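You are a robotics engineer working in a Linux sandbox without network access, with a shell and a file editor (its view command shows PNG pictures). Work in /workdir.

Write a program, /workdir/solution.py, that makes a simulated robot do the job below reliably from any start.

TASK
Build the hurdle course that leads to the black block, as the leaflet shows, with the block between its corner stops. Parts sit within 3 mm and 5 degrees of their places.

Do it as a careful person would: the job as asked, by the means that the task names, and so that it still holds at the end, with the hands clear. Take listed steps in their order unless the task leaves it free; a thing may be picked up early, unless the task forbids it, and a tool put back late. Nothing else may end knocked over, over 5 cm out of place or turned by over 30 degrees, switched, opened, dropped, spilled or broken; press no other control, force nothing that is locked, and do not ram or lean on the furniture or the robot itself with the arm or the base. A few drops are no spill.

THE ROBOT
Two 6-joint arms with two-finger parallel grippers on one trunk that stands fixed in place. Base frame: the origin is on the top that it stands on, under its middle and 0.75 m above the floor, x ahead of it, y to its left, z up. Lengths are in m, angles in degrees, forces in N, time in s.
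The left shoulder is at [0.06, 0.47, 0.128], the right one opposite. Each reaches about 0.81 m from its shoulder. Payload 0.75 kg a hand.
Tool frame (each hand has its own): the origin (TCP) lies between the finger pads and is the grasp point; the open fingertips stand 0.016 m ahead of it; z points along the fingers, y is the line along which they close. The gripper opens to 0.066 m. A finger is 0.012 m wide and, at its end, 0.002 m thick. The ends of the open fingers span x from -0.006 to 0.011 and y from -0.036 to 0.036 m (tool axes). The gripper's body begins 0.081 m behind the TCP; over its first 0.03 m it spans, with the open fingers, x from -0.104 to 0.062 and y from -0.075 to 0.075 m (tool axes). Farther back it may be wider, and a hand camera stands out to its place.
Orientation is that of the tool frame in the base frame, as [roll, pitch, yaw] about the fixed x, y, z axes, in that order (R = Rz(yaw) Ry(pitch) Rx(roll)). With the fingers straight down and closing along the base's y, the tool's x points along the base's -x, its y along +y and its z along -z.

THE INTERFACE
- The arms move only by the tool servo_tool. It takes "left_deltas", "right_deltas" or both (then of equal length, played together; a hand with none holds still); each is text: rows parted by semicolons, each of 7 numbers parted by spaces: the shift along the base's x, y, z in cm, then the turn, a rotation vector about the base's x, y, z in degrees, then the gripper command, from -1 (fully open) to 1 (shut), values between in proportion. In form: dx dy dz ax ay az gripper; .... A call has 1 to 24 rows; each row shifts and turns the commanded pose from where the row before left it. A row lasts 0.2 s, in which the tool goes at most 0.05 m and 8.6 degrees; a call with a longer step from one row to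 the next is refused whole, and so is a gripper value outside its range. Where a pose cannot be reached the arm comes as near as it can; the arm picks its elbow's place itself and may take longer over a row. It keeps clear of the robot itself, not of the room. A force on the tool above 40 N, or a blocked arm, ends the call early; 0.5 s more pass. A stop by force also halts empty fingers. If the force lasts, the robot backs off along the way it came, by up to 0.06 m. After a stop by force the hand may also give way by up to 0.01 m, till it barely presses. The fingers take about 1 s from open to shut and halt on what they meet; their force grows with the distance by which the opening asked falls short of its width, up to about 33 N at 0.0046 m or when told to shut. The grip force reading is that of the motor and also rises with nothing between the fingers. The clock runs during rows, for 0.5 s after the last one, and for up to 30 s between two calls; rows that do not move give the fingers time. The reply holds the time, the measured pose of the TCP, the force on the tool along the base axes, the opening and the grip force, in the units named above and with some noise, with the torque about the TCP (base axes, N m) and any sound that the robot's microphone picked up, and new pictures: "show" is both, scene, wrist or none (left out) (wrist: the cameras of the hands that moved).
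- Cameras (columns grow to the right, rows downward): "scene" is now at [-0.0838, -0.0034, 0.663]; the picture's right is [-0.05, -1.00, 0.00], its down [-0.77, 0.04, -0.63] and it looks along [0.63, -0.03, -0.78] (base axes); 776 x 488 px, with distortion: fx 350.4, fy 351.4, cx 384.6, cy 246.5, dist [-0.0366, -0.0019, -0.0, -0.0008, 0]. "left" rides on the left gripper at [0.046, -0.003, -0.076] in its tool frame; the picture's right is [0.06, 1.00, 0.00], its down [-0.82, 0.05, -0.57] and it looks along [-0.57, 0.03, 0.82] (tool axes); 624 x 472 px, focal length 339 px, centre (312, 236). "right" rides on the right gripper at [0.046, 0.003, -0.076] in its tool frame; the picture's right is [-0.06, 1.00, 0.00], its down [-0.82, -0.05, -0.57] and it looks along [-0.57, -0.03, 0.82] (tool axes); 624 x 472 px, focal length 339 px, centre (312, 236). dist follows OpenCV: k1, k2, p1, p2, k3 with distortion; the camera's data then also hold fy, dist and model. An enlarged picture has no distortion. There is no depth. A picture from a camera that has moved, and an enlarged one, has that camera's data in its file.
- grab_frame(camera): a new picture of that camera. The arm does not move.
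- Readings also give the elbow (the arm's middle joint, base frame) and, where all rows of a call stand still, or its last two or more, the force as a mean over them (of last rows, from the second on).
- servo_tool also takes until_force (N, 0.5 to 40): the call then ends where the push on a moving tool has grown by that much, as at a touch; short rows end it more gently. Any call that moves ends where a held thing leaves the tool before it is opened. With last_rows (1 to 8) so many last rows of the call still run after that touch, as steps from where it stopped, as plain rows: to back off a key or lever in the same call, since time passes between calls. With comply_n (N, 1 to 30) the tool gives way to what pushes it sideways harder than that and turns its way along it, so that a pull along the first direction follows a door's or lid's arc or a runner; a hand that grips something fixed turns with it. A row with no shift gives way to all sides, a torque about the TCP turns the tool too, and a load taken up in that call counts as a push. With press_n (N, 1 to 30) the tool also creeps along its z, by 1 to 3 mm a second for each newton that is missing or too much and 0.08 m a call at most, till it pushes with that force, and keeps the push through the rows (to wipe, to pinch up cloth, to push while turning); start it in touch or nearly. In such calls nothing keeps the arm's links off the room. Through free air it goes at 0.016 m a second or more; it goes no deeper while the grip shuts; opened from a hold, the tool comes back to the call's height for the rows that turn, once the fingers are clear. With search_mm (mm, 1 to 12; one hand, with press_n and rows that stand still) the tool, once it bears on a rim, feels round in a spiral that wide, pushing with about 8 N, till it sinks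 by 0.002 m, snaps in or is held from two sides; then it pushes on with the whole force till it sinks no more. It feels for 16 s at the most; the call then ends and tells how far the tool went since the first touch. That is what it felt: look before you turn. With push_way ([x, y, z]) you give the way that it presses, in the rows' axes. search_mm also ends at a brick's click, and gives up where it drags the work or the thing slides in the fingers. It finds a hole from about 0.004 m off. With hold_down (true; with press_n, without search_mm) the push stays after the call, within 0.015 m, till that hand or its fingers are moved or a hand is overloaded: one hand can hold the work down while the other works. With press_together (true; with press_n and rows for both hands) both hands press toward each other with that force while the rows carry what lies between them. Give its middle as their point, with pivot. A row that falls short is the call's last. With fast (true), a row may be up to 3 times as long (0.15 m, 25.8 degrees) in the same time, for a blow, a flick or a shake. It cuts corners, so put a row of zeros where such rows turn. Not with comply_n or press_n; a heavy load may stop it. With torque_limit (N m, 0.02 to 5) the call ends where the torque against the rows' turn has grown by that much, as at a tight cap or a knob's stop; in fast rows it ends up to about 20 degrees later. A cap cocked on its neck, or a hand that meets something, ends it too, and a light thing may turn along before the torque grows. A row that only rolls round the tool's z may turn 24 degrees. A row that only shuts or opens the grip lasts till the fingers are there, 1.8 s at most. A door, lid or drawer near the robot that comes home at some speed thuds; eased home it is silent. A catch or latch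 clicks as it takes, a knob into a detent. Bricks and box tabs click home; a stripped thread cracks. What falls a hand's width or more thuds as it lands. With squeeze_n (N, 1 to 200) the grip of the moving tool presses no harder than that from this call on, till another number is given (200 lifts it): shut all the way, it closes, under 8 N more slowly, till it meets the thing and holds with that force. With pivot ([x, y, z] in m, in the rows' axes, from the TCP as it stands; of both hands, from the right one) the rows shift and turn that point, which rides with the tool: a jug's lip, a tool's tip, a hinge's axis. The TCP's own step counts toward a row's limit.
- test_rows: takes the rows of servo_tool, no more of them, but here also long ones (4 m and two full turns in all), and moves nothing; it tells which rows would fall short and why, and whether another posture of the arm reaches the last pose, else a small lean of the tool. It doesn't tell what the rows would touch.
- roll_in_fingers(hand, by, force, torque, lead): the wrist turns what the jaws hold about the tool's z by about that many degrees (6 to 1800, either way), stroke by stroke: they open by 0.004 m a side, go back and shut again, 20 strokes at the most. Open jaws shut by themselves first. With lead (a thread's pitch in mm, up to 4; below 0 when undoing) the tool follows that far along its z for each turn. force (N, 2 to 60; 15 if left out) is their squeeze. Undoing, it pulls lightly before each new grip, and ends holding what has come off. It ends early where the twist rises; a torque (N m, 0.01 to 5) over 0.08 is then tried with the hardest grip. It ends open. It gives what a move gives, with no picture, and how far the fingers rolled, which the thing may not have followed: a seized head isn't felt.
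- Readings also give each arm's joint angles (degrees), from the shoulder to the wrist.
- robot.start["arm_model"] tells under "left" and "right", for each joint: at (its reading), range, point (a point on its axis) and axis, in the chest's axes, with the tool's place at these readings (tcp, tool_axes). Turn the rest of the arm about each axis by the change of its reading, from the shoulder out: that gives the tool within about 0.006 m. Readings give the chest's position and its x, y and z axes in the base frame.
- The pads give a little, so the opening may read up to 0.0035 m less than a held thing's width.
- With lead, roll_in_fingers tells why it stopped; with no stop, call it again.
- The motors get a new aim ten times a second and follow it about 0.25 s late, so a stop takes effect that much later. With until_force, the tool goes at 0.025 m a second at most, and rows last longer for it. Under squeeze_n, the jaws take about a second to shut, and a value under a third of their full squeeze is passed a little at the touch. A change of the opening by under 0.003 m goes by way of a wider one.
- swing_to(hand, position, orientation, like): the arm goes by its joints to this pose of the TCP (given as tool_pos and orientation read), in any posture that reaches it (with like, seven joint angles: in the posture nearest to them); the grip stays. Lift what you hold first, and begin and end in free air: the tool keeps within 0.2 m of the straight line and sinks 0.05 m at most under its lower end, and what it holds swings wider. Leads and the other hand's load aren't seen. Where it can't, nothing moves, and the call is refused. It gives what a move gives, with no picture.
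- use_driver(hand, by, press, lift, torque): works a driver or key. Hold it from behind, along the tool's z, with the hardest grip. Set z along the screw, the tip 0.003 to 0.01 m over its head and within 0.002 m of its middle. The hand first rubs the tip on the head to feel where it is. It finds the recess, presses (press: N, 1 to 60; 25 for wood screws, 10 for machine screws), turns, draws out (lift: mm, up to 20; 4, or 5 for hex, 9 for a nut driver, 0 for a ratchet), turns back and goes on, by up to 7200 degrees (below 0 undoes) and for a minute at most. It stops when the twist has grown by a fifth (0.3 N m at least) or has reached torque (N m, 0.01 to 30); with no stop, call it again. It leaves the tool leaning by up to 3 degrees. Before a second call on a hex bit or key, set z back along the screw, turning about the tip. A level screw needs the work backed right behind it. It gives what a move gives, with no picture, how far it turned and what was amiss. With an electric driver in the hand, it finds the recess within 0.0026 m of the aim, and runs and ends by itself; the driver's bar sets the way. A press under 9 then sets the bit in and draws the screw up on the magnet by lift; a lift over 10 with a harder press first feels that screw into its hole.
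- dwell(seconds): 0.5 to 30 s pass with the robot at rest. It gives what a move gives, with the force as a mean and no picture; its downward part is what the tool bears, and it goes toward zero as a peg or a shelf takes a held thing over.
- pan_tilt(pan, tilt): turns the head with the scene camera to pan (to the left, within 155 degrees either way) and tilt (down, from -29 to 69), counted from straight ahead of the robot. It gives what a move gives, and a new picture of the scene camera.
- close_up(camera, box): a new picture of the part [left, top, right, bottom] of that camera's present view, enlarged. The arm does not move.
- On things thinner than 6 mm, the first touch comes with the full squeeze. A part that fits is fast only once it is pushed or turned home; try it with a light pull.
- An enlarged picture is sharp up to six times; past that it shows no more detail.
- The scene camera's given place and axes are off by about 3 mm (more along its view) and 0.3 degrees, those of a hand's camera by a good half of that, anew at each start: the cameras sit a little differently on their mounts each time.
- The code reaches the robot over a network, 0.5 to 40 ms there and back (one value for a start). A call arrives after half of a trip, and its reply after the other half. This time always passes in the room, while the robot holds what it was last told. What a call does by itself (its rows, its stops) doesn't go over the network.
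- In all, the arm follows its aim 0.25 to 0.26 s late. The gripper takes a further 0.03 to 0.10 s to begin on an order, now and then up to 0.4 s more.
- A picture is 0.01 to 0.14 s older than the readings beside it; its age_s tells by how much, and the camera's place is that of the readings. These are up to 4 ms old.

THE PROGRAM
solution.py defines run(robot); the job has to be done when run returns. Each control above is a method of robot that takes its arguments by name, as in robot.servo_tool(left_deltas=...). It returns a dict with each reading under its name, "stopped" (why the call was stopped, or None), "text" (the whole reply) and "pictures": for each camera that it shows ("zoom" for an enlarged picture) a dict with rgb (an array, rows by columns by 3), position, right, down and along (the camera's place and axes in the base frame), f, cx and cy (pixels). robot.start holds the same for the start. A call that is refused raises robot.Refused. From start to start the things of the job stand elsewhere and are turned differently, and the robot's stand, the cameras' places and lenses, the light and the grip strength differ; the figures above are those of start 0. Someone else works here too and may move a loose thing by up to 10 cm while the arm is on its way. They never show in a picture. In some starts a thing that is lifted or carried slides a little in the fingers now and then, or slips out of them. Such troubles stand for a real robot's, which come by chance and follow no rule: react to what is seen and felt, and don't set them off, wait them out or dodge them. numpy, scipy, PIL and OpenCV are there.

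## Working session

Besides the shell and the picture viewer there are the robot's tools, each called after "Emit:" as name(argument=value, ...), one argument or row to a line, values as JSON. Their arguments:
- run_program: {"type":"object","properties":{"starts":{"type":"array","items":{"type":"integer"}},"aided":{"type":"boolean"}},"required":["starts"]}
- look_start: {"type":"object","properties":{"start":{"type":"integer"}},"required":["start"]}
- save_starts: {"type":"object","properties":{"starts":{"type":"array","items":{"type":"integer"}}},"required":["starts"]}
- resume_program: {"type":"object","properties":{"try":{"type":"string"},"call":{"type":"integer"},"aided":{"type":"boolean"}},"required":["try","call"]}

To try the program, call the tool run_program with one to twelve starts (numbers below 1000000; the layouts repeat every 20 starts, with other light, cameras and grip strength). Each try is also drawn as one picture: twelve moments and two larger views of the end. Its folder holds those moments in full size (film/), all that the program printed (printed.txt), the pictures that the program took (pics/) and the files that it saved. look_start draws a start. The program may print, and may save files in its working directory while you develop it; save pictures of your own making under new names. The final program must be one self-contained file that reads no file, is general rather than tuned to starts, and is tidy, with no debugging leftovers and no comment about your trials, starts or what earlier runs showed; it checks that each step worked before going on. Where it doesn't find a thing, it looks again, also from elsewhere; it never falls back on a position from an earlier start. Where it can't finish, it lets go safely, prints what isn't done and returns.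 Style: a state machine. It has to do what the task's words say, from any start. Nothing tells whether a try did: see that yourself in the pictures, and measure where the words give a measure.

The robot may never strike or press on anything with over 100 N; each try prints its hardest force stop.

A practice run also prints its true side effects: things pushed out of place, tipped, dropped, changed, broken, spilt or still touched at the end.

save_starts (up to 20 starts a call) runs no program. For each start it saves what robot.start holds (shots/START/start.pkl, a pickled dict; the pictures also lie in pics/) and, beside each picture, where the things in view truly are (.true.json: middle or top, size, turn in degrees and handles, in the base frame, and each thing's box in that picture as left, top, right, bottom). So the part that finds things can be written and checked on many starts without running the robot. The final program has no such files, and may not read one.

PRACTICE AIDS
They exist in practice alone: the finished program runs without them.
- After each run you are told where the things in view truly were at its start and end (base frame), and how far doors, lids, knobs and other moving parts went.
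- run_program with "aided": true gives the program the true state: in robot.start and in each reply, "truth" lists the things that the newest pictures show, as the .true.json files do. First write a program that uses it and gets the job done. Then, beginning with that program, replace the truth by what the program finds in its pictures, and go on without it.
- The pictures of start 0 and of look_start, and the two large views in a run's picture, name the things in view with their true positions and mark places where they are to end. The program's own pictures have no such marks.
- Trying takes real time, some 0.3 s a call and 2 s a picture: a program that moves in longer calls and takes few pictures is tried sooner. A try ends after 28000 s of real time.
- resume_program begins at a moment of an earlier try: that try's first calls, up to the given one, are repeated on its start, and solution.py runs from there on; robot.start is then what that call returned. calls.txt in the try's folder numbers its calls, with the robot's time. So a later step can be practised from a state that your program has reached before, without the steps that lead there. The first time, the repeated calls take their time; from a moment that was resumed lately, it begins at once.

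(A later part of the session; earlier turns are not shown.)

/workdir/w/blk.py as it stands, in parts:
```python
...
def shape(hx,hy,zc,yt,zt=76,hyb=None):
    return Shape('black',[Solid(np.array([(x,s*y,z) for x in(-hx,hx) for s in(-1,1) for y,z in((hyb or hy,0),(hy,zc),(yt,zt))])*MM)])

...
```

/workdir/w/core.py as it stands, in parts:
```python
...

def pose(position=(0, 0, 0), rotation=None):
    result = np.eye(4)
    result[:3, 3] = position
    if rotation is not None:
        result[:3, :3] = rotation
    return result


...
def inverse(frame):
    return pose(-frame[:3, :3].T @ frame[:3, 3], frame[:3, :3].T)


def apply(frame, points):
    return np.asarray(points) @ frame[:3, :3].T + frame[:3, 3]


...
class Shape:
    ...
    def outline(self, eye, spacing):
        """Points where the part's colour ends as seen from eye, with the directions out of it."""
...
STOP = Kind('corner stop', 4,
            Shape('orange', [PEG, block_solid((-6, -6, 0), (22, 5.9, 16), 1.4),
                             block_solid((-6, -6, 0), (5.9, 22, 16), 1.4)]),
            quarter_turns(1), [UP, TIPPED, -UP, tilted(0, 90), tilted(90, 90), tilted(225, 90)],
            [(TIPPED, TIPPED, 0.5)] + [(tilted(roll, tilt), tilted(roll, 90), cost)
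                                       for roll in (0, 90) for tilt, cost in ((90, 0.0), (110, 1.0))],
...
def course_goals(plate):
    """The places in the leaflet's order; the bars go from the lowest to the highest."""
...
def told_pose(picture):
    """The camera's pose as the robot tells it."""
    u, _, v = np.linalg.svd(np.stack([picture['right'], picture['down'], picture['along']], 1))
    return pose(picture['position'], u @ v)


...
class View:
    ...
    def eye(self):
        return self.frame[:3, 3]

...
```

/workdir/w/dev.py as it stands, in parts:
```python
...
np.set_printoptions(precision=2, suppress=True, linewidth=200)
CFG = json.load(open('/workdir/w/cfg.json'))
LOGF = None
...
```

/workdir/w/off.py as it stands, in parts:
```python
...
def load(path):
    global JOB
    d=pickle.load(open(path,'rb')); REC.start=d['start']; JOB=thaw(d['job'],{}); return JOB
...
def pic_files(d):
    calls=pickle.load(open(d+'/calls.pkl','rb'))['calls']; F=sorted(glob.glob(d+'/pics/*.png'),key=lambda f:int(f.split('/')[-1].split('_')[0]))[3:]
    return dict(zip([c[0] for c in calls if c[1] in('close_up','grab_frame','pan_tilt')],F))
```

Emit:
run_program(
  starts=[158,159,160,161,162,163,164,165,166,167,168,169],
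)

```text
start 158: the program ran to its end; ended at 1071 s after 692 calls; force stops 0; side effects: none; picture: runs/033_start158/film.png
truly, at the start (base frame, m): corner stop middle [0.468, -0.193, 0.023], turned -90.0 degrees; corner stop middle [0.468, -0.256, 0.023], turned -90.0 degrees; corner stop middle [0.468, -0.32, 0.023], turned -90.0 degrees; corner stop middle [0.468, -0.431, 0.008], turned 1.0 degrees; block middle [0.49, 0.014, 0.038], turned -98.0 degrees; hurdle post middle [0.434, 0.479, 0.067], turned -86.0 degrees; hurdle post middle [0.364, 0.474, 0.067], turned -86.0 degrees; striped bar middle [0.521, -0.413, 0.006], turned 2.0 degrees; hurdle post middle [0.44, 0.394, 0.053], turned -86.0 degrees; hurdle post middle [0.37, 0.389, 0.053], turned -86.0 degrees; striped bar middle [0.401, -0.437, 0.012], turned 7.0 degrees; hurdle post middle [0.514, 0.097, 0.03], turned 8.0 degrees; hurdle post middle [0.495, 0.185, 0.03], turned 17.0 degrees; striped bar middle [0.303, -0.437, 0.012], turned -14.0 degrees; start cone middle [0.512, -0.126, 0.013], turned -77.0 degrees; course plate middle [0.33, 0.05, 0.009], turned -90.0 degrees
truly, at the end (base frame, m): corner stop middle [0.279, -0.033, 0.021], turned -90.0 degrees; corner stop middle [0.381, -0.034, 0.021], turned -180.0 degrees; corner stop middle [0.279, -0.083, 0.021], turned -1.0 degrees; corner stop middle [0.381, -0.083, 0.021], turned 90.0 degrees; block middle [0.331, -0.06, 0.056], turned -90.0 degrees; hurdle post middle [0.271, 0.026, 0.065], turned -90.0 degrees; hurdle post middle [0.389, 0.026, 0.065], turned -90.0 degrees; striped bar middle [0.33, 0.026, 0.124], turned 90.0 degrees; hurdle post middle [0.389, 0.086, 0.051], turned -90.0 degrees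; hurdle post middle [0.271, 0.086, 0.051], turned -90.0 degrees; striped bar middle [0.332, 0.086, 0.096], turned 90.0 degrees; hurdle post middle [0.389, 0.146, 0.037], turned -90.0 degrees; hurdle post middle [0.271, 0.146, 0.037], turned -90.0 degrees; striped bar middle [0.331, 0.146, 0.068], turned -90.0 degrees; start cone middle [0.33, 0.192, 0.03], turned -89.0 degrees
truly, parts that move: cardboard flap turns from 0 (shut) to 150 (open) degrees: -0 at the start, -0 to -0 on the way, -0 at the end

start 159: the program ran to its end; ended at 1021 s after 656 calls; force stops 0; side effects: none; picture: runs/033_start159/film.png
truly, at the start (base frame, m): corner stop middle [0.461, -0.33, 0.023], turned -99.0 degrees; corner stop middle [0.451, -0.392, 0.023], turned -99.0 degrees; corner stop middle [0.442, -0.455, 0.023], turned -99.0 degrees; corner stop middle [0.46, -0.512, 0.015], turned 81.0 degrees; block middle [0.487, -0.169, 0.038], turned -50.0 degrees; hurdle post middle [0.455, 0.371, 0.067], turned -91.0 degrees; hurdle post middle [0.385, 0.373, 0.067], turned -91.0 degrees; striped bar middle [0.331, -0.302, 0.02], turned -99.0 degrees; hurdle post middle [0.453, 0.287, 0.053], turned -91.0 degrees; hurdle post middle [0.383, 0.288, 0.053], turned -91.0 degrees; striped bar middle [0.322, -0.357, 0.02], turned -99.0 degrees; hurdle post middle [0.301, 0.273, 0.038], turned -54.0 degrees; hurdle post middle [0.487, 0.251, 0.038], turned 25.0 degrees; striped bar middle [0.542, -0.436, 0.006], turned -177.0 degrees; start cone middle [0.346, -0.526, 0.031], turned 118.0 degrees; course plate middle [0.33, -0.05, 0.009], turned -90.0 degrees
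truly, at the end (base frame, m): corner stop middle [0.279, -0.134, 0.021], turned -90.0 degrees; corner stop middle [0.279, -0.183, 0.021], turned 0.0 degrees; corner stop middle [0.381, -0.133, 0.021], turned 180.0 degrees; corner stop middle [0.381, -0.182, 0.021], turned 90.0 degrees; block middle [0.33, -0.158, 0.056], turned -90.0 degrees; hurdle post middle [0.271, -0.074, 0.065], turned -90.0 degrees; hurdle post middle [0.389, -0.074, 0.065], turned -90.0 degrees; striped bar middle [0.33, -0.014, 0.096], turned -90.0 degrees; hurdle post middle [0.389, -0.014, 0.051], turned -90.0 degrees; hurdle post middle [0.271, -0.014, 0.051], turned -90.0 degrees; striped bar middle [0.33, 0.046, 0.068], turned -90.0 degrees; hurdle post middle [0.271, 0.046, 0.037], turned -90.0 degrees; hurdle post middle [0.389, 0.046, 0.037], turned -90.0 degrees; striped bar middle [0.33, -0.074, 0.124], turned 90.0 degrees; start cone middle [0.33, 0.092, 0.03], turned 90.0 degrees
truly, parts that move: right table drawer slides from 0 (shut) to 330 (open) mm: 0 at the start, 0 to 0 on the way, 0 at the end; cardboard flap turns from 0 (shut) to 150 (open) degrees: -0 at the start, -0 to -0 on the way, -0 at the end

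start 160: the program ran to its end; ended at 1064 s after 709 calls; force stops 0; side effects: none; picture: runs/033_start160/film.png
truly, at the start (base frame, m): corner stop middle [0.427, -0.225, 0.023], turned -97.0 degrees; corner stop middle [0.419, -0.287, 0.023], turned -97.0 degrees; corner stop middle [0.411, -0.351, 0.023], turned -97.0 degrees; corner stop middle [0.501, -0.397, 0.007], turned -27.0 degrees; block middle [0.484, -0.062, 0.038], turned -154.0 degrees; hurdle post middle [0.459, 0.472, 0.067], turned -101.0 degrees; hurdle post middle [0.39, 0.485, 0.067], turned -101.0 degrees; striped bar middle [0.23, -0.366, 0.014], turned 93.0 degrees; hurdle post middle [0.443, 0.388, 0.053], turned -101.0 degrees; hurdle post middle [0.374, 0.401, 0.053], turned -101.0 degrees; striped bar middle [0.281, -0.488, 0.006], turned 117.0 degrees; hurdle post middle [0.49, 0.04, 0.03], turned 174.0 degrees; hurdle post middle [0.324, 0.371, 0.038], turned 137.0 degrees; striped bar middle [0.548, -0.36, 0.006], turned -2.0 degrees; start cone middle [0.533, -0.184, 0.023], turned -164.0 degrees; course parts board middle [0.359, 0.404, 0.01], turned -101.0 degrees
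truly, at the end (base frame, m): corner stop middle [0.279, -0.034, 0.021], turned -89.0 degrees; corner stop middle [0.381, -0.034, 0.021], turned -180.0 degrees; corner stop middle [0.279, -0.083, 0.021], turned 0.0 degrees; corner stop middle [0.381, -0.083, 0.021], turned 90.0 degrees; block middle [0.33, -0.059, 0.056], turned -90.0 degrees; hurdle post middle [0.271, 0.026, 0.065], turned -90.0 degrees; hurdle post middle [0.389, 0.026, 0.065], turned 90.0 degrees; striped bar middle [0.33, 0.146, 0.068], turned 90.0 degrees; hurdle post middle [0.389, 0.086, 0.051], turned -90.0 degrees; hurdle post middle [0.271, 0.086, 0.051], turned -90.0 degrees; striped bar middle [0.33, 0.086, 0.096], turned -90.0 degrees; hurdle post middle [0.389, 0.146, 0.037], turned 90.0 degrees; hurdle post middle [0.271, 0.146, 0.037], turned 90.0 degrees; striped bar middle [0.33, 0.026, 0.124], turned 90.0 degrees; start cone middle [0.33, 0.192, 0.03], turned -92.0 degrees
truly, parts that move: cardboard flap turns from 0 (shut) to 150 (open) degrees: -0 at the start, -0 to -0 on the way, -0 at the end

start 161: the program ran to its end; ended at 1179 s after 766 calls; force stops 0; side effects: none; picture: runs/033_start161/film.png
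truly, at the start (base frame, m): corner stop middle [0.431, -0.142, 0.007], turned -21.0 degrees; corner stop middle [0.416, -0.294, 0.023], turned -88.0 degrees; corner stop middle [0.418, -0.358, 0.023], turned -88.0 degrees; corner stop middle [0.421, -0.421, 0.023], turned -88.0 degrees; block middle [0.445, -0.007, 0.038], turned -93.0 degrees; hurdle post middle [0.412, 0.412, 0.067], turned -101.0 degrees; hurdle post middle [0.343, 0.426, 0.067], turned -101.0 degrees; striped bar middle [0.192, -0.225, 0.014], turned -170.0 degrees; hurdle post middle [0.395, 0.329, 0.053], turned -101.0 degrees; hurdle post middle [0.327, 0.342, 0.053], turned -101.0 degrees; striped bar middle [0.279, -0.338, 0.014], turned -5.0 degrees; hurdle post middle [0.192, 0.266, 0.038], turned 171.0 degrees; hurdle post middle [0.445, -0.097, 0.03], turned -26.0 degrees; striped bar middle [0.447, -0.517, 0.006], turned -60.0 degrees; start cone middle [0.261, -0.471, 0.023], turned -28.0 degrees; course plate middle [0.28, 0.0, 0.009], turned -90.0 degrees
truly, at the end (base frame, m): corner stop middle [0.331, -0.084, 0.021], turned 180.0 degrees; corner stop middle [0.229, -0.084, 0.021], turned -90.0 degrees; corner stop middle [0.229, -0.133, 0.021], turned 0.0 degrees; corner stop middle [0.331, -0.133, 0.021], turned 89.0 degrees; block middle [0.28, -0.108, 0.056], turned 90.0 degrees; hurdle post middle [0.221, -0.024, 0.065], turned -90.0 degrees; hurdle post middle [0.339, -0.024, 0.065], turned -90.0 degrees; striped bar middle [0.279, 0.096, 0.068], turned 90.0 degrees; hurdle post middle [0.339, 0.036, 0.051], turned -90.0 degrees; hurdle post middle [0.221, 0.036, 0.051], turned -90.0 degrees; striped bar middle [0.281, 0.036, 0.096], turned -90.0 degrees; hurdle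 post middle [0.221, 0.096, 0.037], turned 90.0 degrees; hurdle post middle [0.339, 0.096, 0.037], turned -90.0 degrees; striped bar middle [0.279, -0.024, 0.124], turned 90.0 degrees; start cone middle [0.28, 0.142, 0.03], turned -91.0 degrees
truly, parts that move: cardboard flap turns from 0 (shut) to 150 (open) degrees: -0 at the start, -0 to -0 on the way, -0 at the end
Grasp was interrupted: stopped in row 11 (right hand): the held thing left the tool; the commanded pose is now the measured one

start 162: the program ran to its end; ended at 1185 s after 747 calls; force stops 0; side effects: none; picture: runs/033_start162/film.png
truly, at the start (base frame, m): corner stop middle [0.468, -0.193, 0.023], turned -90.0 degrees; corner stop middle [0.468, -0.256, 0.023], turned -90.0 degrees; corner stop middle [0.468, -0.32, 0.023], turned -90.0 degrees; corner stop middle [0.474, -0.485, 0.007], turned 126.0 degrees; block middle [0.494, 0.046, 0.038], turned -89.0 degrees; hurdle post middle [0.46, 0.465, 0.067], turned -90.0 degrees; hurdle post middle [0.39, 0.465, 0.067], turned -90.0 degrees; striped bar middle [0.273, -0.369, 0.014], turned 99.0 degrees; hurdle post middle [0.46, 0.38, 0.053], turned -90.0 degrees; hurdle post middle [0.39, 0.38, 0.053], turned -90.0 degrees; striped bar middle [0.266, -0.132, 0.006], turned -91.0 degrees; hurdle post middle [0.426, 0.529, 0.03], turned -20.0 degrees; hurdle post middle [0.49, 0.293, 0.038], turned -69.0 degrees; striped bar middle [0.533, -0.421, 0.006], turned 174.0 degrees; start cone middle [0.57, -0.305, 0.023], turned -145.0 degrees; course plate middle [0.33, 0.05, 0.009], turned -90.0 degrees
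truly, at the end (base frame, m): corner stop middle [0.279, -0.034, 0.021], turned -90.0 degrees; corner stop middle [0.279, -0.083, 0.021], turned 1.0 degrees; corner stop middle [0.381, -0.083, 0.021], turned 90.0 degrees; corner stop middle [0.381, -0.034, 0.021], turned 180.0 degrees; block middle [0.329, -0.057, 0.056], turned -90.0 degrees; hurdle post middle [0.271, 0.026, 0.065], turned -89.0 degrees; hurdle post middle [0.389, 0.026, 0.065], turned -90.0 degrees; striped bar middle [0.33, 0.146, 0.068], turned 90.0 degrees; hurdle post middle [0.389, 0.086, 0.051], turned -90.0 degrees; hurdle post middle [0.271, 0.086, 0.051], turned -90.0 degrees; striped bar middle [0.33, 0.026, 0.124], turned 90.0 degrees; hurdle post middle [0.271, 0.146, 0.037], turned -90.0 degrees; hurdle post middle [0.389, 0.146, 0.037], turned -90.0 degrees; striped bar middle [0.33, 0.086, 0.096], turned 90.0 degrees; start cone middle [0.33, 0.192, 0.03], turned 1.0 degrees
truly, parts that move: right table drawer slides from 0 (shut) to 330 (open) mm: 0 at the start, 0 to 0 on the way, 0 at the end

start 163: the program ran to its end; ended at 1427 s after 958 calls; force stops 0; side effects: none; picture: runs/033_start163/film.png
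truly, at the start (base frame, m): corner stop middle [0.414, -0.106, 0.007], turned 130.0 degrees; corner stop middle [0.418, -0.256, 0.023], turned -90.0 degrees; corner stop middle [0.418, -0.32, 0.023], turned -90.0 degrees; corner stop middle [0.423, -0.405, 0.015], turned 91.0 degrees; block middle [0.442, -0.002, 0.038], turned 131.0 degrees; hurdle post middle [0.393, 0.48, 0.067], turned -89.0 degrees; hurdle post middle [0.323, 0.479, 0.067], turned -89.0 degrees; striped bar middle [0.372, -0.149, 0.014], turned 179.0 degrees; hurdle post middle [0.394, 0.395, 0.053], turned -89.0 degrees; hurdle post middle [0.324, 0.394, 0.053], turned -89.0 degrees; striped bar middle [0.52, -0.252, 0.01], turned 67.0 degrees; hurdle post middle [0.267, 0.391, 0.038], turned -155.0 degrees; hurdle post middle [0.206, 0.389, 0.038], turned 164.0 degrees; striped bar middle [0.306, -0.351, 0.014], turned -77.0 degrees; start cone middle [0.277, -0.22, 0.031], turned 77.0 degrees; drink bottle cap middle [0.581, -0.414, 0.228], turned -65.0 degrees
truly, at the end (base frame, m): corner stop middle [0.331, -0.082, 0.021], turned 90.0 degrees; corner stop middle [0.229, -0.033, 0.021], turned -90.0 degrees; corner stop middle [0.229, -0.082, 0.021], turned 1.0 degrees; corner stop middle [0.331, -0.034, 0.021], turned -180.0 degrees; block middle [0.281, -0.057, 0.056], turned 90.0 degrees; hurdle post middle [0.221, 0.026, 0.065], turned -90.0 degrees; hurdle post middle [0.339, 0.026, 0.065], turned -90.0 degrees; striped bar middle [0.279, 0.146, 0.068], turned 90.0 degrees; hurdle post middle [0.339, 0.086, 0.051], turned -90.0 degrees; hurdle post middle [0.221, 0.086, 0.051], turned -90.0 degrees; striped bar middle [0.28, 0.086, 0.096], turned 90.0 degrees; hurdle post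 middle [0.221, 0.146, 0.037], turned 90.0 degrees; hurdle post middle [0.339, 0.146, 0.037], turned -90.0 degrees; striped bar middle [0.28, 0.026, 0.124], turned -90.0 degrees; start cone middle [0.28, 0.192, 0.03], turned 180.0 degrees
truly, parts that move: cardboard flap turns from 0 (shut) to 150 (open) degrees: -0 at the start, -0 to -0 on the way, -0 at the end
The corner stop 3 did not go in.

start 164: the program ran to its end; ended at 1186 s after 826 calls; force stops 0; side effects: none; picture: runs/033_start164/film.png
truly, at the start (base frame, m): corner stop middle [0.418, -0.243, 0.023], turned -90.0 degrees; corner stop middle [0.418, -0.306, 0.023], turned -90.0 degrees; corner stop middle [0.418, -0.37, 0.023], turned -90.0 degrees; corner stop middle [0.418, -0.433, 0.023], turned -90.0 degrees; block middle [0.441, -0.062, 0.038], turned -76.0 degrees; hurdle post middle [0.413, 0.449, 0.067], turned -90.0 degrees; hurdle post middle [0.343, 0.449, 0.067], turned -90.0 degrees; striped bar middle [0.284, -0.453, 0.014], turned -164.0 degrees; hurdle post middle [0.413, 0.364, 0.053], turned -90.0 degrees; hurdle post middle [0.343, 0.364, 0.053], turned -90.0 degrees; striped bar middle [0.387, -0.172, 0.006], turned -78.0 degrees; hurdle post middle [0.412, 0.069, 0.03], turned 53.0 degrees; hurdle post middle [0.287, 0.395, 0.038], turned -158.0 degrees; striped bar middle [0.275, -0.255, 0.014], turned -178.0 degrees; start cone middle [0.353, -0.464, 0.031], turned 133.0 degrees; course plate middle [0.28, 0.0, 0.009], turned -90.0 degrees
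truly, at the end (base frame, m): corner stop middle [0.229, -0.083, 0.021], turned -89.0 degrees; corner stop middle [0.331, -0.084, 0.021], turned 180.0 degrees; corner stop middle [0.229, -0.133, 0.021], turned 1.0 degrees; block middle [0.279, -0.108, 0.056], turned 90.0 degrees; hurdle post middle [0.221, -0.024, 0.065], turned -90.0 degrees; hurdle post middle [0.339, -0.024, 0.065], turned -90.0 degrees; striped bar middle [0.279, 0.036, 0.096], turned -90.0 degrees; hurdle post middle [0.339, 0.036, 0.051], turned -90.0 degrees; hurdle post middle [0.221, 0.036, 0.051], turned -90.0 degrees; striped bar middle [0.28, -0.024, 0.124], turned -90.0 degrees; hurdle post middle [0.339, 0.096, 0.037], turned 90.0 degrees; hurdle post middle [0.221, 0.096, 0.037], turned 90.0 degrees; striped bar middle [0.28, 0.096, 0.068], turned 90.0 degrees; start cone middle [0.28, 0.142, 0.03], turned 90.0 degrees
truly, parts that move: cardboard flap turns from 0 (shut) to 150 (open) degrees: -0 at the start, -0 to -0 on the way, -0 at the end
The corner stop 4 did not go in.

start 165: the program ran to its end; ended at 1029 s after 701 calls; force stops 0; side effects: none; picture: runs/033_start165/film.png
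truly, at the start (base frame, m): corner stop middle [0.398, -0.193, 0.023], turned -83.0 degrees; corner stop middle [0.406, -0.256, 0.023], turned -83.0 degrees; corner stop middle [0.414, -0.319, 0.023], turned -83.0 degrees; corner stop middle [0.421, -0.382, 0.023], turned -83.0 degrees; block middle [0.446, 0.12, 0.038], turned -131.0 degrees; hurdle post middle [0.41, 0.465, 0.067], turned -90.0 degrees; hurdle post middle [0.34, 0.465, 0.067], turned -90.0 degrees; striped bar middle [0.491, -0.261, 0.006], turned -2.0 degrees; hurdle post middle [0.41, 0.38, 0.053], turned -90.0 degrees; hurdle post middle [0.34, 0.38, 0.053], turned -90.0 degrees; striped bar middle [0.389, -0.446, 0.012], turned -169.0 degrees; hurdle post middle [0.279, 0.316, 0.038], turned 60.0 degrees; hurdle post middle [0.305, 0.594, 0.03], turned -44.0 degrees; striped bar middle [0.238, -0.357, 0.014], turned -125.0 degrees; start cone middle [0.593, -0.266, 0.023], turned 176.0 degrees; drink bottle cap middle [0.581, -0.414, 0.228], turned -65.0 degrees
truly, at the end (base frame, m): corner stop middle [0.229, -0.034, 0.021], turned -90.0 degrees; corner stop middle [0.331, -0.034, 0.021], turned -180.0 degrees; corner stop middle [0.331, -0.082, 0.021], turned 90.0 degrees; corner stop middle [0.229, -0.083, 0.021], turned 0.0 degrees; block middle [0.28, -0.059, 0.056], turned -90.0 degrees; hurdle post middle [0.339, 0.026, 0.065], turned -90.0 degrees; hurdle post middle [0.221, 0.026, 0.065], turned -90.0 degrees; striped bar middle [0.281, 0.146, 0.068], turned -90.0 degrees; hurdle post middle [0.339, 0.086, 0.051], turned -90.0 degrees; hurdle post middle [0.221, 0.086, 0.051], turned -90.0 degrees; striped bar middle [0.281, 0.086, 0.096], turned -90.0 degrees; hurdle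 post middle [0.339, 0.146, 0.037], turned 90.0 degrees; hurdle post middle [0.221, 0.146, 0.037], turned -90.0 degrees; striped bar middle [0.281, 0.026, 0.124], turned -90.0 degrees; start cone middle [0.28, 0.192, 0.03], turned 89.0 degrees
truly, parts that move: cardboard flap turns from 0 (shut) to 150 (open) degrees: -0 at the start, -0 to -0 on the way, -0 at the end

start 166: the program ran to its end; ended at 1045 s after 678 calls; force stops 0; side effects: none; picture: runs/033_start166/film.png
truly, at the start (base frame, m): corner stop middle [0.418, -0.293, 0.023], turned -90.0 degrees; corner stop middle [0.418, -0.356, 0.023], turned -90.0 degrees; corner stop middle [0.42, -0.504, 0.018], turned -15.0 degrees; corner stop middle [0.494, -0.598, 0.007], turned 78.0 degrees; block middle [0.436, -0.123, 0.038], turned -163.0 degrees; hurdle post middle [0.411, 0.365, 0.067], turned -94.0 degrees; hurdle post middle [0.341, 0.37, 0.067], turned -94.0 degrees; striped bar middle [0.285, -0.285, 0.02], turned -90.0 degrees; hurdle post middle [0.404, 0.28, 0.053], turned -94.0 degrees; hurdle post middle [0.335, 0.285, 0.053], turned -94.0 degrees; striped bar middle [0.263, -0.446, 0.014], turned 93.0 degrees; hurdle post middle [0.333, 0.327, 0.038], turned -132.0 degrees; hurdle post middle [0.443, 0.19, 0.038], turned 24.0 degrees; striped bar middle [0.285, -0.395, 0.02], turned -90.0 degrees; start cone middle [0.342, -0.57, 0.023], turned 100.0 degrees; course plate middle [0.28, -0.05, 0.009], turned -90.0 degrees
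truly, at the end (base frame, m): corner stop middle [0.229, -0.183, 0.021], turned 1.0 degrees; corner stop middle [0.229, -0.133, 0.021], turned -90.0 degrees; corner stop middle [0.331, -0.134, 0.021], turned 180.0 degrees; block middle [0.278, -0.158, 0.056], turned 90.0 degrees; hurdle post middle [0.221, -0.074, 0.065], turned -90.0 degrees; hurdle post middle [0.339, -0.074, 0.065], turned -90.0 degrees; striped bar middle [0.281, -0.014, 0.096], turned -90.0 degrees; hurdle post middle [0.339, -0.014, 0.051], turned -90.0 degrees; hurdle post middle [0.221, -0.014, 0.051], turned -90.0 degrees; striped bar middle [0.28, -0.074, 0.124], turned 90.0 degrees; hurdle post middle [0.339, 0.046, 0.037], turned 90.0 degrees; hurdle post middle [0.221, 0.046, 0.037], turned -90.0 degrees; striped bar middle [0.28, 0.046, 0.068], turned -90.0 degrees; start cone middle [0.28, 0.092, 0.03], turned 90.0 degrees
truly, parts that move: cardboard flap turns from 0 (shut) to 150 (open) degrees: -0 at the start, -0 to -0 on the way, -0 at the end
The start cone is not where it was.

start 167: the program ran to its end; ended at 1052 s after 703 calls; force stops 0; side effects: none; picture: runs/033_start167/film.png
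truly, at the start (base frame, m): corner stop middle [0.418, -0.193, 0.023], turned -90.0 degrees; corner stop middle [0.418, -0.256, 0.023], turned -90.0 degrees; corner stop middle [0.418, -0.32, 0.023], turned -90.0 degrees; corner stop middle [0.459, -0.436, 0.007], turned -89.0 degrees; block middle [0.438, -0.044, 0.038], turned 116.0 degrees; hurdle post middle [0.41, 0.465, 0.067], turned -90.0 degrees; hurdle post middle [0.34, 0.465, 0.067], turned -90.0 degrees; striped bar middle [0.195, -0.171, 0.014], turned 128.0 degrees; hurdle post middle [0.41, 0.38, 0.053], turned -90.0 degrees; hurdle post middle [0.34, 0.38, 0.053], turned -90.0 degrees; striped bar middle [0.301, -0.476, 0.006], turned 130.0 degrees; hurdle post middle [0.451, 0.145, 0.03], turned -90.0 degrees; hurdle post middle [0.262, 0.527, 0.03], turned -30.0 degrees; striped bar middle [0.476, -0.299, 0.006], turned -2.0 degrees; start cone middle [0.329, -0.336, 0.031], turned -112.0 degrees; course parts board middle [0.325, 0.38, 0.01], turned -90.0 degrees
truly, at the end (base frame, m): corner stop middle [0.229, -0.033, 0.021], turned -90.0 degrees; corner stop middle [0.331, -0.033, 0.021], turned 180.0 degrees; corner stop middle [0.229, -0.083, 0.021], turned 0.0 degrees; corner stop middle [0.331, -0.083, 0.021], turned 90.0 degrees; block middle [0.279, -0.059, 0.056], turned -90.0 degrees; hurdle post middle [0.339, 0.026, 0.065], turned -90.0 degrees; hurdle post middle [0.221, 0.026, 0.065], turned -89.0 degrees; striped bar middle [0.28, 0.146, 0.068], turned 90.0 degrees; hurdle post middle [0.339, 0.086, 0.051], turned -90.0 degrees; hurdle post middle [0.221, 0.086, 0.051], turned -90.0 degrees; striped bar middle [0.28, 0.086, 0.096], turned 90.0 degrees; hurdle post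 middle [0.221, 0.146, 0.037], turned -90.0 degrees; hurdle post middle [0.339, 0.146, 0.037], turned -90.0 degrees; striped bar middle [0.28, 0.026, 0.124], turned 90.0 degrees; start cone middle [0.28, 0.192, 0.03], turned 90.0 degrees
truly, parts that move: cardboard flap turns from 0 (shut) to 150 (open) degrees: -0 at the start, -0 to -0 on the way, -0 at the end
The block does not sit right.

start 168: the program ran to its end; ended at 1056 s after 697 calls; force stops 0; side effects: none; picture: runs/033_start168/film.png
truly, at the start (base frame, m): corner stop middle [0.413, -0.175, 0.007], turned -79.0 degrees; corner stop middle [0.368, -0.356, 0.023], turned -90.0 degrees; corner stop middle [0.368, -0.42, 0.023], turned -90.0 degrees; corner stop middle [0.368, -0.483, 0.023], turned -90.0 degrees; block middle [0.394, -0.007, 0.038], turned -18.0 degrees; hurdle post middle [0.34, 0.376, 0.067], turned -91.0 degrees; hurdle post middle [0.27, 0.377, 0.067], turned -91.0 degrees; striped bar middle [0.218, -0.255, 0.014], turned -83.0 degrees; hurdle post middle [0.339, 0.291, 0.053], turned -91.0 degrees; hurdle post middle [0.269, 0.292, 0.053], turned -91.0 degrees; striped bar middle [0.202, -0.538, 0.012], turned 16.0 degrees; hurdle post middle [0.167, 0.32, 0.038], turned 158.0 degrees; hurdle post middle [0.202, 0.425, 0.038], turned 121.0 degrees; striped bar middle [0.442, -0.409, 0.006], turned 169.0 degrees; start cone middle [0.371, -0.599, 0.023], turned -21.0 degrees; course leaflet middle [0.535, 0.32, 0.133], turned -90.0 degrees
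truly, at the end (base frame, m): corner stop middle [0.281, -0.134, 0.021], turned -180.0 degrees; corner stop middle [0.179, -0.133, 0.021], turned -90.0 degrees; corner stop middle [0.179, -0.183, 0.021], turned 0.0 degrees; block middle [0.23, -0.159, 0.056], turned -90.0 degrees; hurdle post middle [0.289, -0.074, 0.065], turned -90.0 degrees; hurdle post middle [0.171, -0.074, 0.065], turned -89.0 degrees; striped bar middle [0.23, 0.046, 0.068], turned -90.0 degrees; hurdle post middle [0.289, -0.014, 0.051], turned -90.0 degrees; hurdle post middle [0.171, -0.014, 0.051], turned -90.0 degrees; striped bar middle [0.23, -0.074, 0.124], turned 90.0 degrees; hurdle post middle [0.171, 0.046, 0.037], turned 90.0 degrees; hurdle post middle [0.289, 0.046, 0.037], turned -90.0 degrees; striped bar middle [0.23, -0.014, 0.096], turned 90.0 degrees; start cone middle [0.23, 0.092, 0.03], turned 90.0 degrees
truly, parts that move: cardboard flap turns from 0 (shut) to 150 (open) degrees: -0 at the start, -0 to -0 on the way, -0 at the end

start 169: the program ran to its end; ended at 1314 s after 897 calls; force stops 0; side effects: none; picture: runs/033_start169/film.png
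truly, at the start (base frame, m): corner stop middle [0.468, -0.243, 0.023], turned -90.0 degrees; corner stop middle [0.468, -0.306, 0.023], turned -90.0 degrees; corner stop middle [0.456, -0.407, 0.022], turned -165.0 degrees; corner stop middle [0.46, -0.447, 0.018], turned 41.0 degrees; block middle [0.485, 0.04, 0.038], turned 163.0 degrees; hurdle post middle [0.439, 0.446, 0.067], turned -87.0 degrees; hurdle post middle [0.369, 0.443, 0.067], turned -87.0 degrees; striped bar middle [0.414, -0.176, 0.006], turned -80.0 degrees; hurdle post middle [0.443, 0.361, 0.053], turned -87.0 degrees; hurdle post middle [0.373, 0.358, 0.053], turned -87.0 degrees; striped bar middle [0.335, -0.291, 0.02], turned -90.0 degrees; hurdle post middle [0.292, 0.269, 0.038], turned -35.0 degrees; hurdle post middle [0.526, -0.053, 0.03], turned 52.0 degrees; striped bar middle [0.282, -0.385, 0.014], turned -119.0 degrees; start cone middle [0.551, -0.424, 0.013], turned 94.0 degrees; course plate middle [0.33, 0.0, 0.009], turned -90.0 degrees
truly, at the end (base frame, m): corner stop middle [0.381, -0.132, 0.021], turned 90.0 degrees; corner stop middle [0.279, -0.132, 0.021], turned 1.0 degrees; corner stop middle [0.279, -0.083, 0.021], turned -90.0 degrees; corner stop middle [0.381, -0.083, 0.021], turned 180.0 degrees; block middle [0.331, -0.107, 0.056], turned 90.0 degrees; hurdle post middle [0.271, -0.024, 0.065], turned -90.0 degrees; hurdle post middle [0.389, -0.024, 0.065], turned -90.0 degrees; striped bar middle [0.328, -0.024, 0.124], turned 90.0 degrees; hurdle post middle [0.389, 0.036, 0.051], turned -90.0 degrees; hurdle post middle [0.271, 0.036, 0.051], turned -90.0 degrees; striped bar middle [0.331, 0.096, 0.068], turned -90.0 degrees; hurdle post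 middle [0.271, 0.096, 0.037], turned -90.0 degrees; hurdle post middle [0.389, 0.096, 0.037], turned 90.0 degrees; striped bar middle [0.329, 0.036, 0.096], turned 90.0 degrees; start cone middle [0.33, 0.142, 0.03], turned -89.0 degrees
truly, parts that move: cardboard flap turns from 0 (shut) to 150 (open) degrees: -0 at the start, -0 to -0 on the way, -0 at the end
The corner stop 1 does not sit right.
The block does not sit right.
```

```bash
cd /workdir && cat > w/hid.py <<'E'
import sys, glob, json, cv2, numpy as np
sys.path.insert(0,'/workdir/w')
import core as N
P={0:(.33,.05),1:(.28,0),2:(.33,.05),3:(.28,.05),4:(.28,0),5:(.28,.05),6:(.28,-.05),7:(.28,.05),8:(.23,-.05),9:(.33,0),10:(.28,0),11:(.33,.05),12:(.28,.05),13:(.33,0),14:(.28,.05),15:(.33,.05),16:(.28,0),17:(.33,.05),18:(.33,.05),19:(.33,-.05)}
rows=[]
for d in sys.argv[1:]:
    s=int(d.split('start')[1]); p=np.array([*P[s%20],0])+(.055,-.137,.03)
    fs=sorted(glob.glob(d+'/pics/*.png')); tiles=[]
    for f in fs[::-1]:
        j=json.load(open(f[:-4]+'.json'))
        if 'position' not in j: continue
        im=cv2.imread(f); T=N.told_pose(j); l=N.apply(N.inverse(T),p); u=l[:2]/l[2]*j['f']+(j['cx'],j['cy']); h=.06*j['f']/l[2]
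        if l[2]<=0 or not (20<u[0]<im.shape[1]-20 and 20<u[1]<im.shape[0]-20): continue
        head=T[2,3]>.55
        if head and (tiles and sum(t[0] for t in tiles)>=1 or j['f']<1500 or np.linalg.norm(u-(388,243))>120): continue
        if not head and sum(not t[0] for t in tiles)>=3: continue
        t=cv2.warpAffine(im,np.c_[np.eye(2)*130/h,130-u*130/h],(260,260)); cv2.putText(t,'%d %s'%(s,f.split('/')[-1][:3]),(3,14),0,.5,(0,255,0)); tiles.append((head,t))
        if len(tiles)==4: break
    rows.append(np.hstack([t[1] for t in sorted(tiles,key=lambda t:-t[0])]+[np.zeros((260,260,3),'u1')]*(4-len(tiles))))
cv2.imwrite('/workdir/w/v.png',np.vstack(rows))
E
python w/hid.py runs/033_start164 runs/033_start166 runs/033_start168
```

```text
Traceback (most recent call last):
  File "/workdir/w/hid.py", line 19, in <module>
    rows.append(np.hstack([t[1] for t in sorted(tiles,key=lambda t:-t[0])]+[np.zeros((260,260,3),'u1')]*(4-len(tiles))))
                                         ~~~~~~^^^^^^^^^^^^^^^^^^^^^^^^^^
  File "/workdir/w/hid.py", line 19, in <lambda>
    rows.append(np.hstack([t[1] for t in sorted(tiles,key=lambda t:-t[0])]+[np.zeros((260,260,3),'u1')]*(4-len(tiles))))
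                                                                   ^^^^^
TypeError: The numpy boolean negative, the `-` operator, is not supported, use the `~` operator or the logical_not function instead.
```

View /workdir/w/v.png

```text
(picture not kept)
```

```bash
cd /workdir && sed -i 's/head=T\[2,3\]>.55/head=int(T[2,3]>.55)/' w/hid.py && python w/hid.py runs/033_start164 runs/033_start166 runs/033_start168 && cp w/v.png w/hidden_stop.png
```

```text
(no output)
```

View /workdir/w/hidden_stop.png

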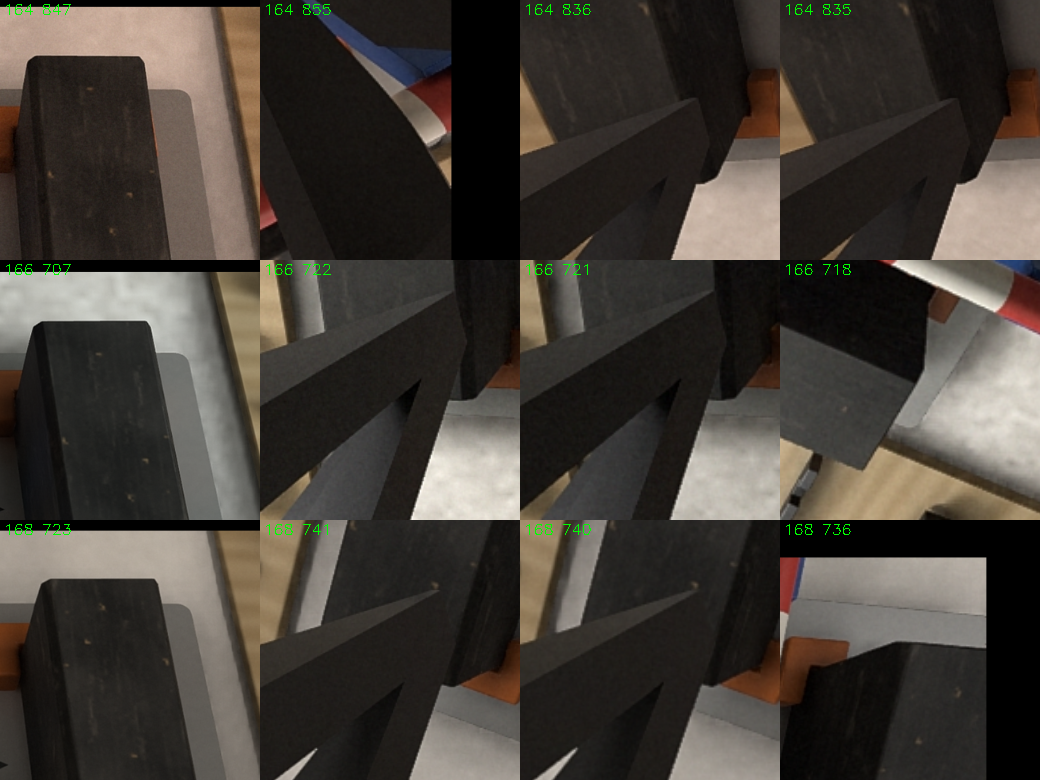

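```bash
cd /workdir && python - <<'E'
s=open('w/hid.py').read()
s=s.replace("        head=int(T[2,3]>.55)\n","""        head=int(T[2,3]>.55); q=N.apply(N.inverse(T),p+(.004,-.003,.004)); v=(q[:2]/q[2]*j['f']+(j['cx'],j['cy'])).astype(int)
        b,g,r=im[v[1]-2:v[1]+3,v[0]-2:v[0]+3].mean((0,1))
        if not (r>1.35*g and g>1.2*b): continue
""").replace("j['f']<1500 or np.linalg.norm(u-(388,243))>120","j['f']<700")
s=s.replace("cv2.putText(t,","""G=N.course_goals(N.pose((*P[s%20],0)))[1].frame; pts=N.apply(G,N.STOP.shape.outline(N.apply(N.inverse(G),T[:3,3]),.003)[0]); L=N.apply(N.inverse(T),pts[pts[:,2]>.0181]); [cv2.circle(t,tuple(((x[:2]/x[2]*j['f']+(j['cx'],j['cy'])-u)*130/h+130).astype(int).tolist()),1,(0,255,0),-1) for x in L if head]; cv2.putText(t,""")
open('w/hid.py','w').write(s)
E
python w/hid.py runs/033_start164 runs/033_start166 runs/033_start168 && cp w/v.png w/hidden_stop2.png
```

```text
(no output)
```

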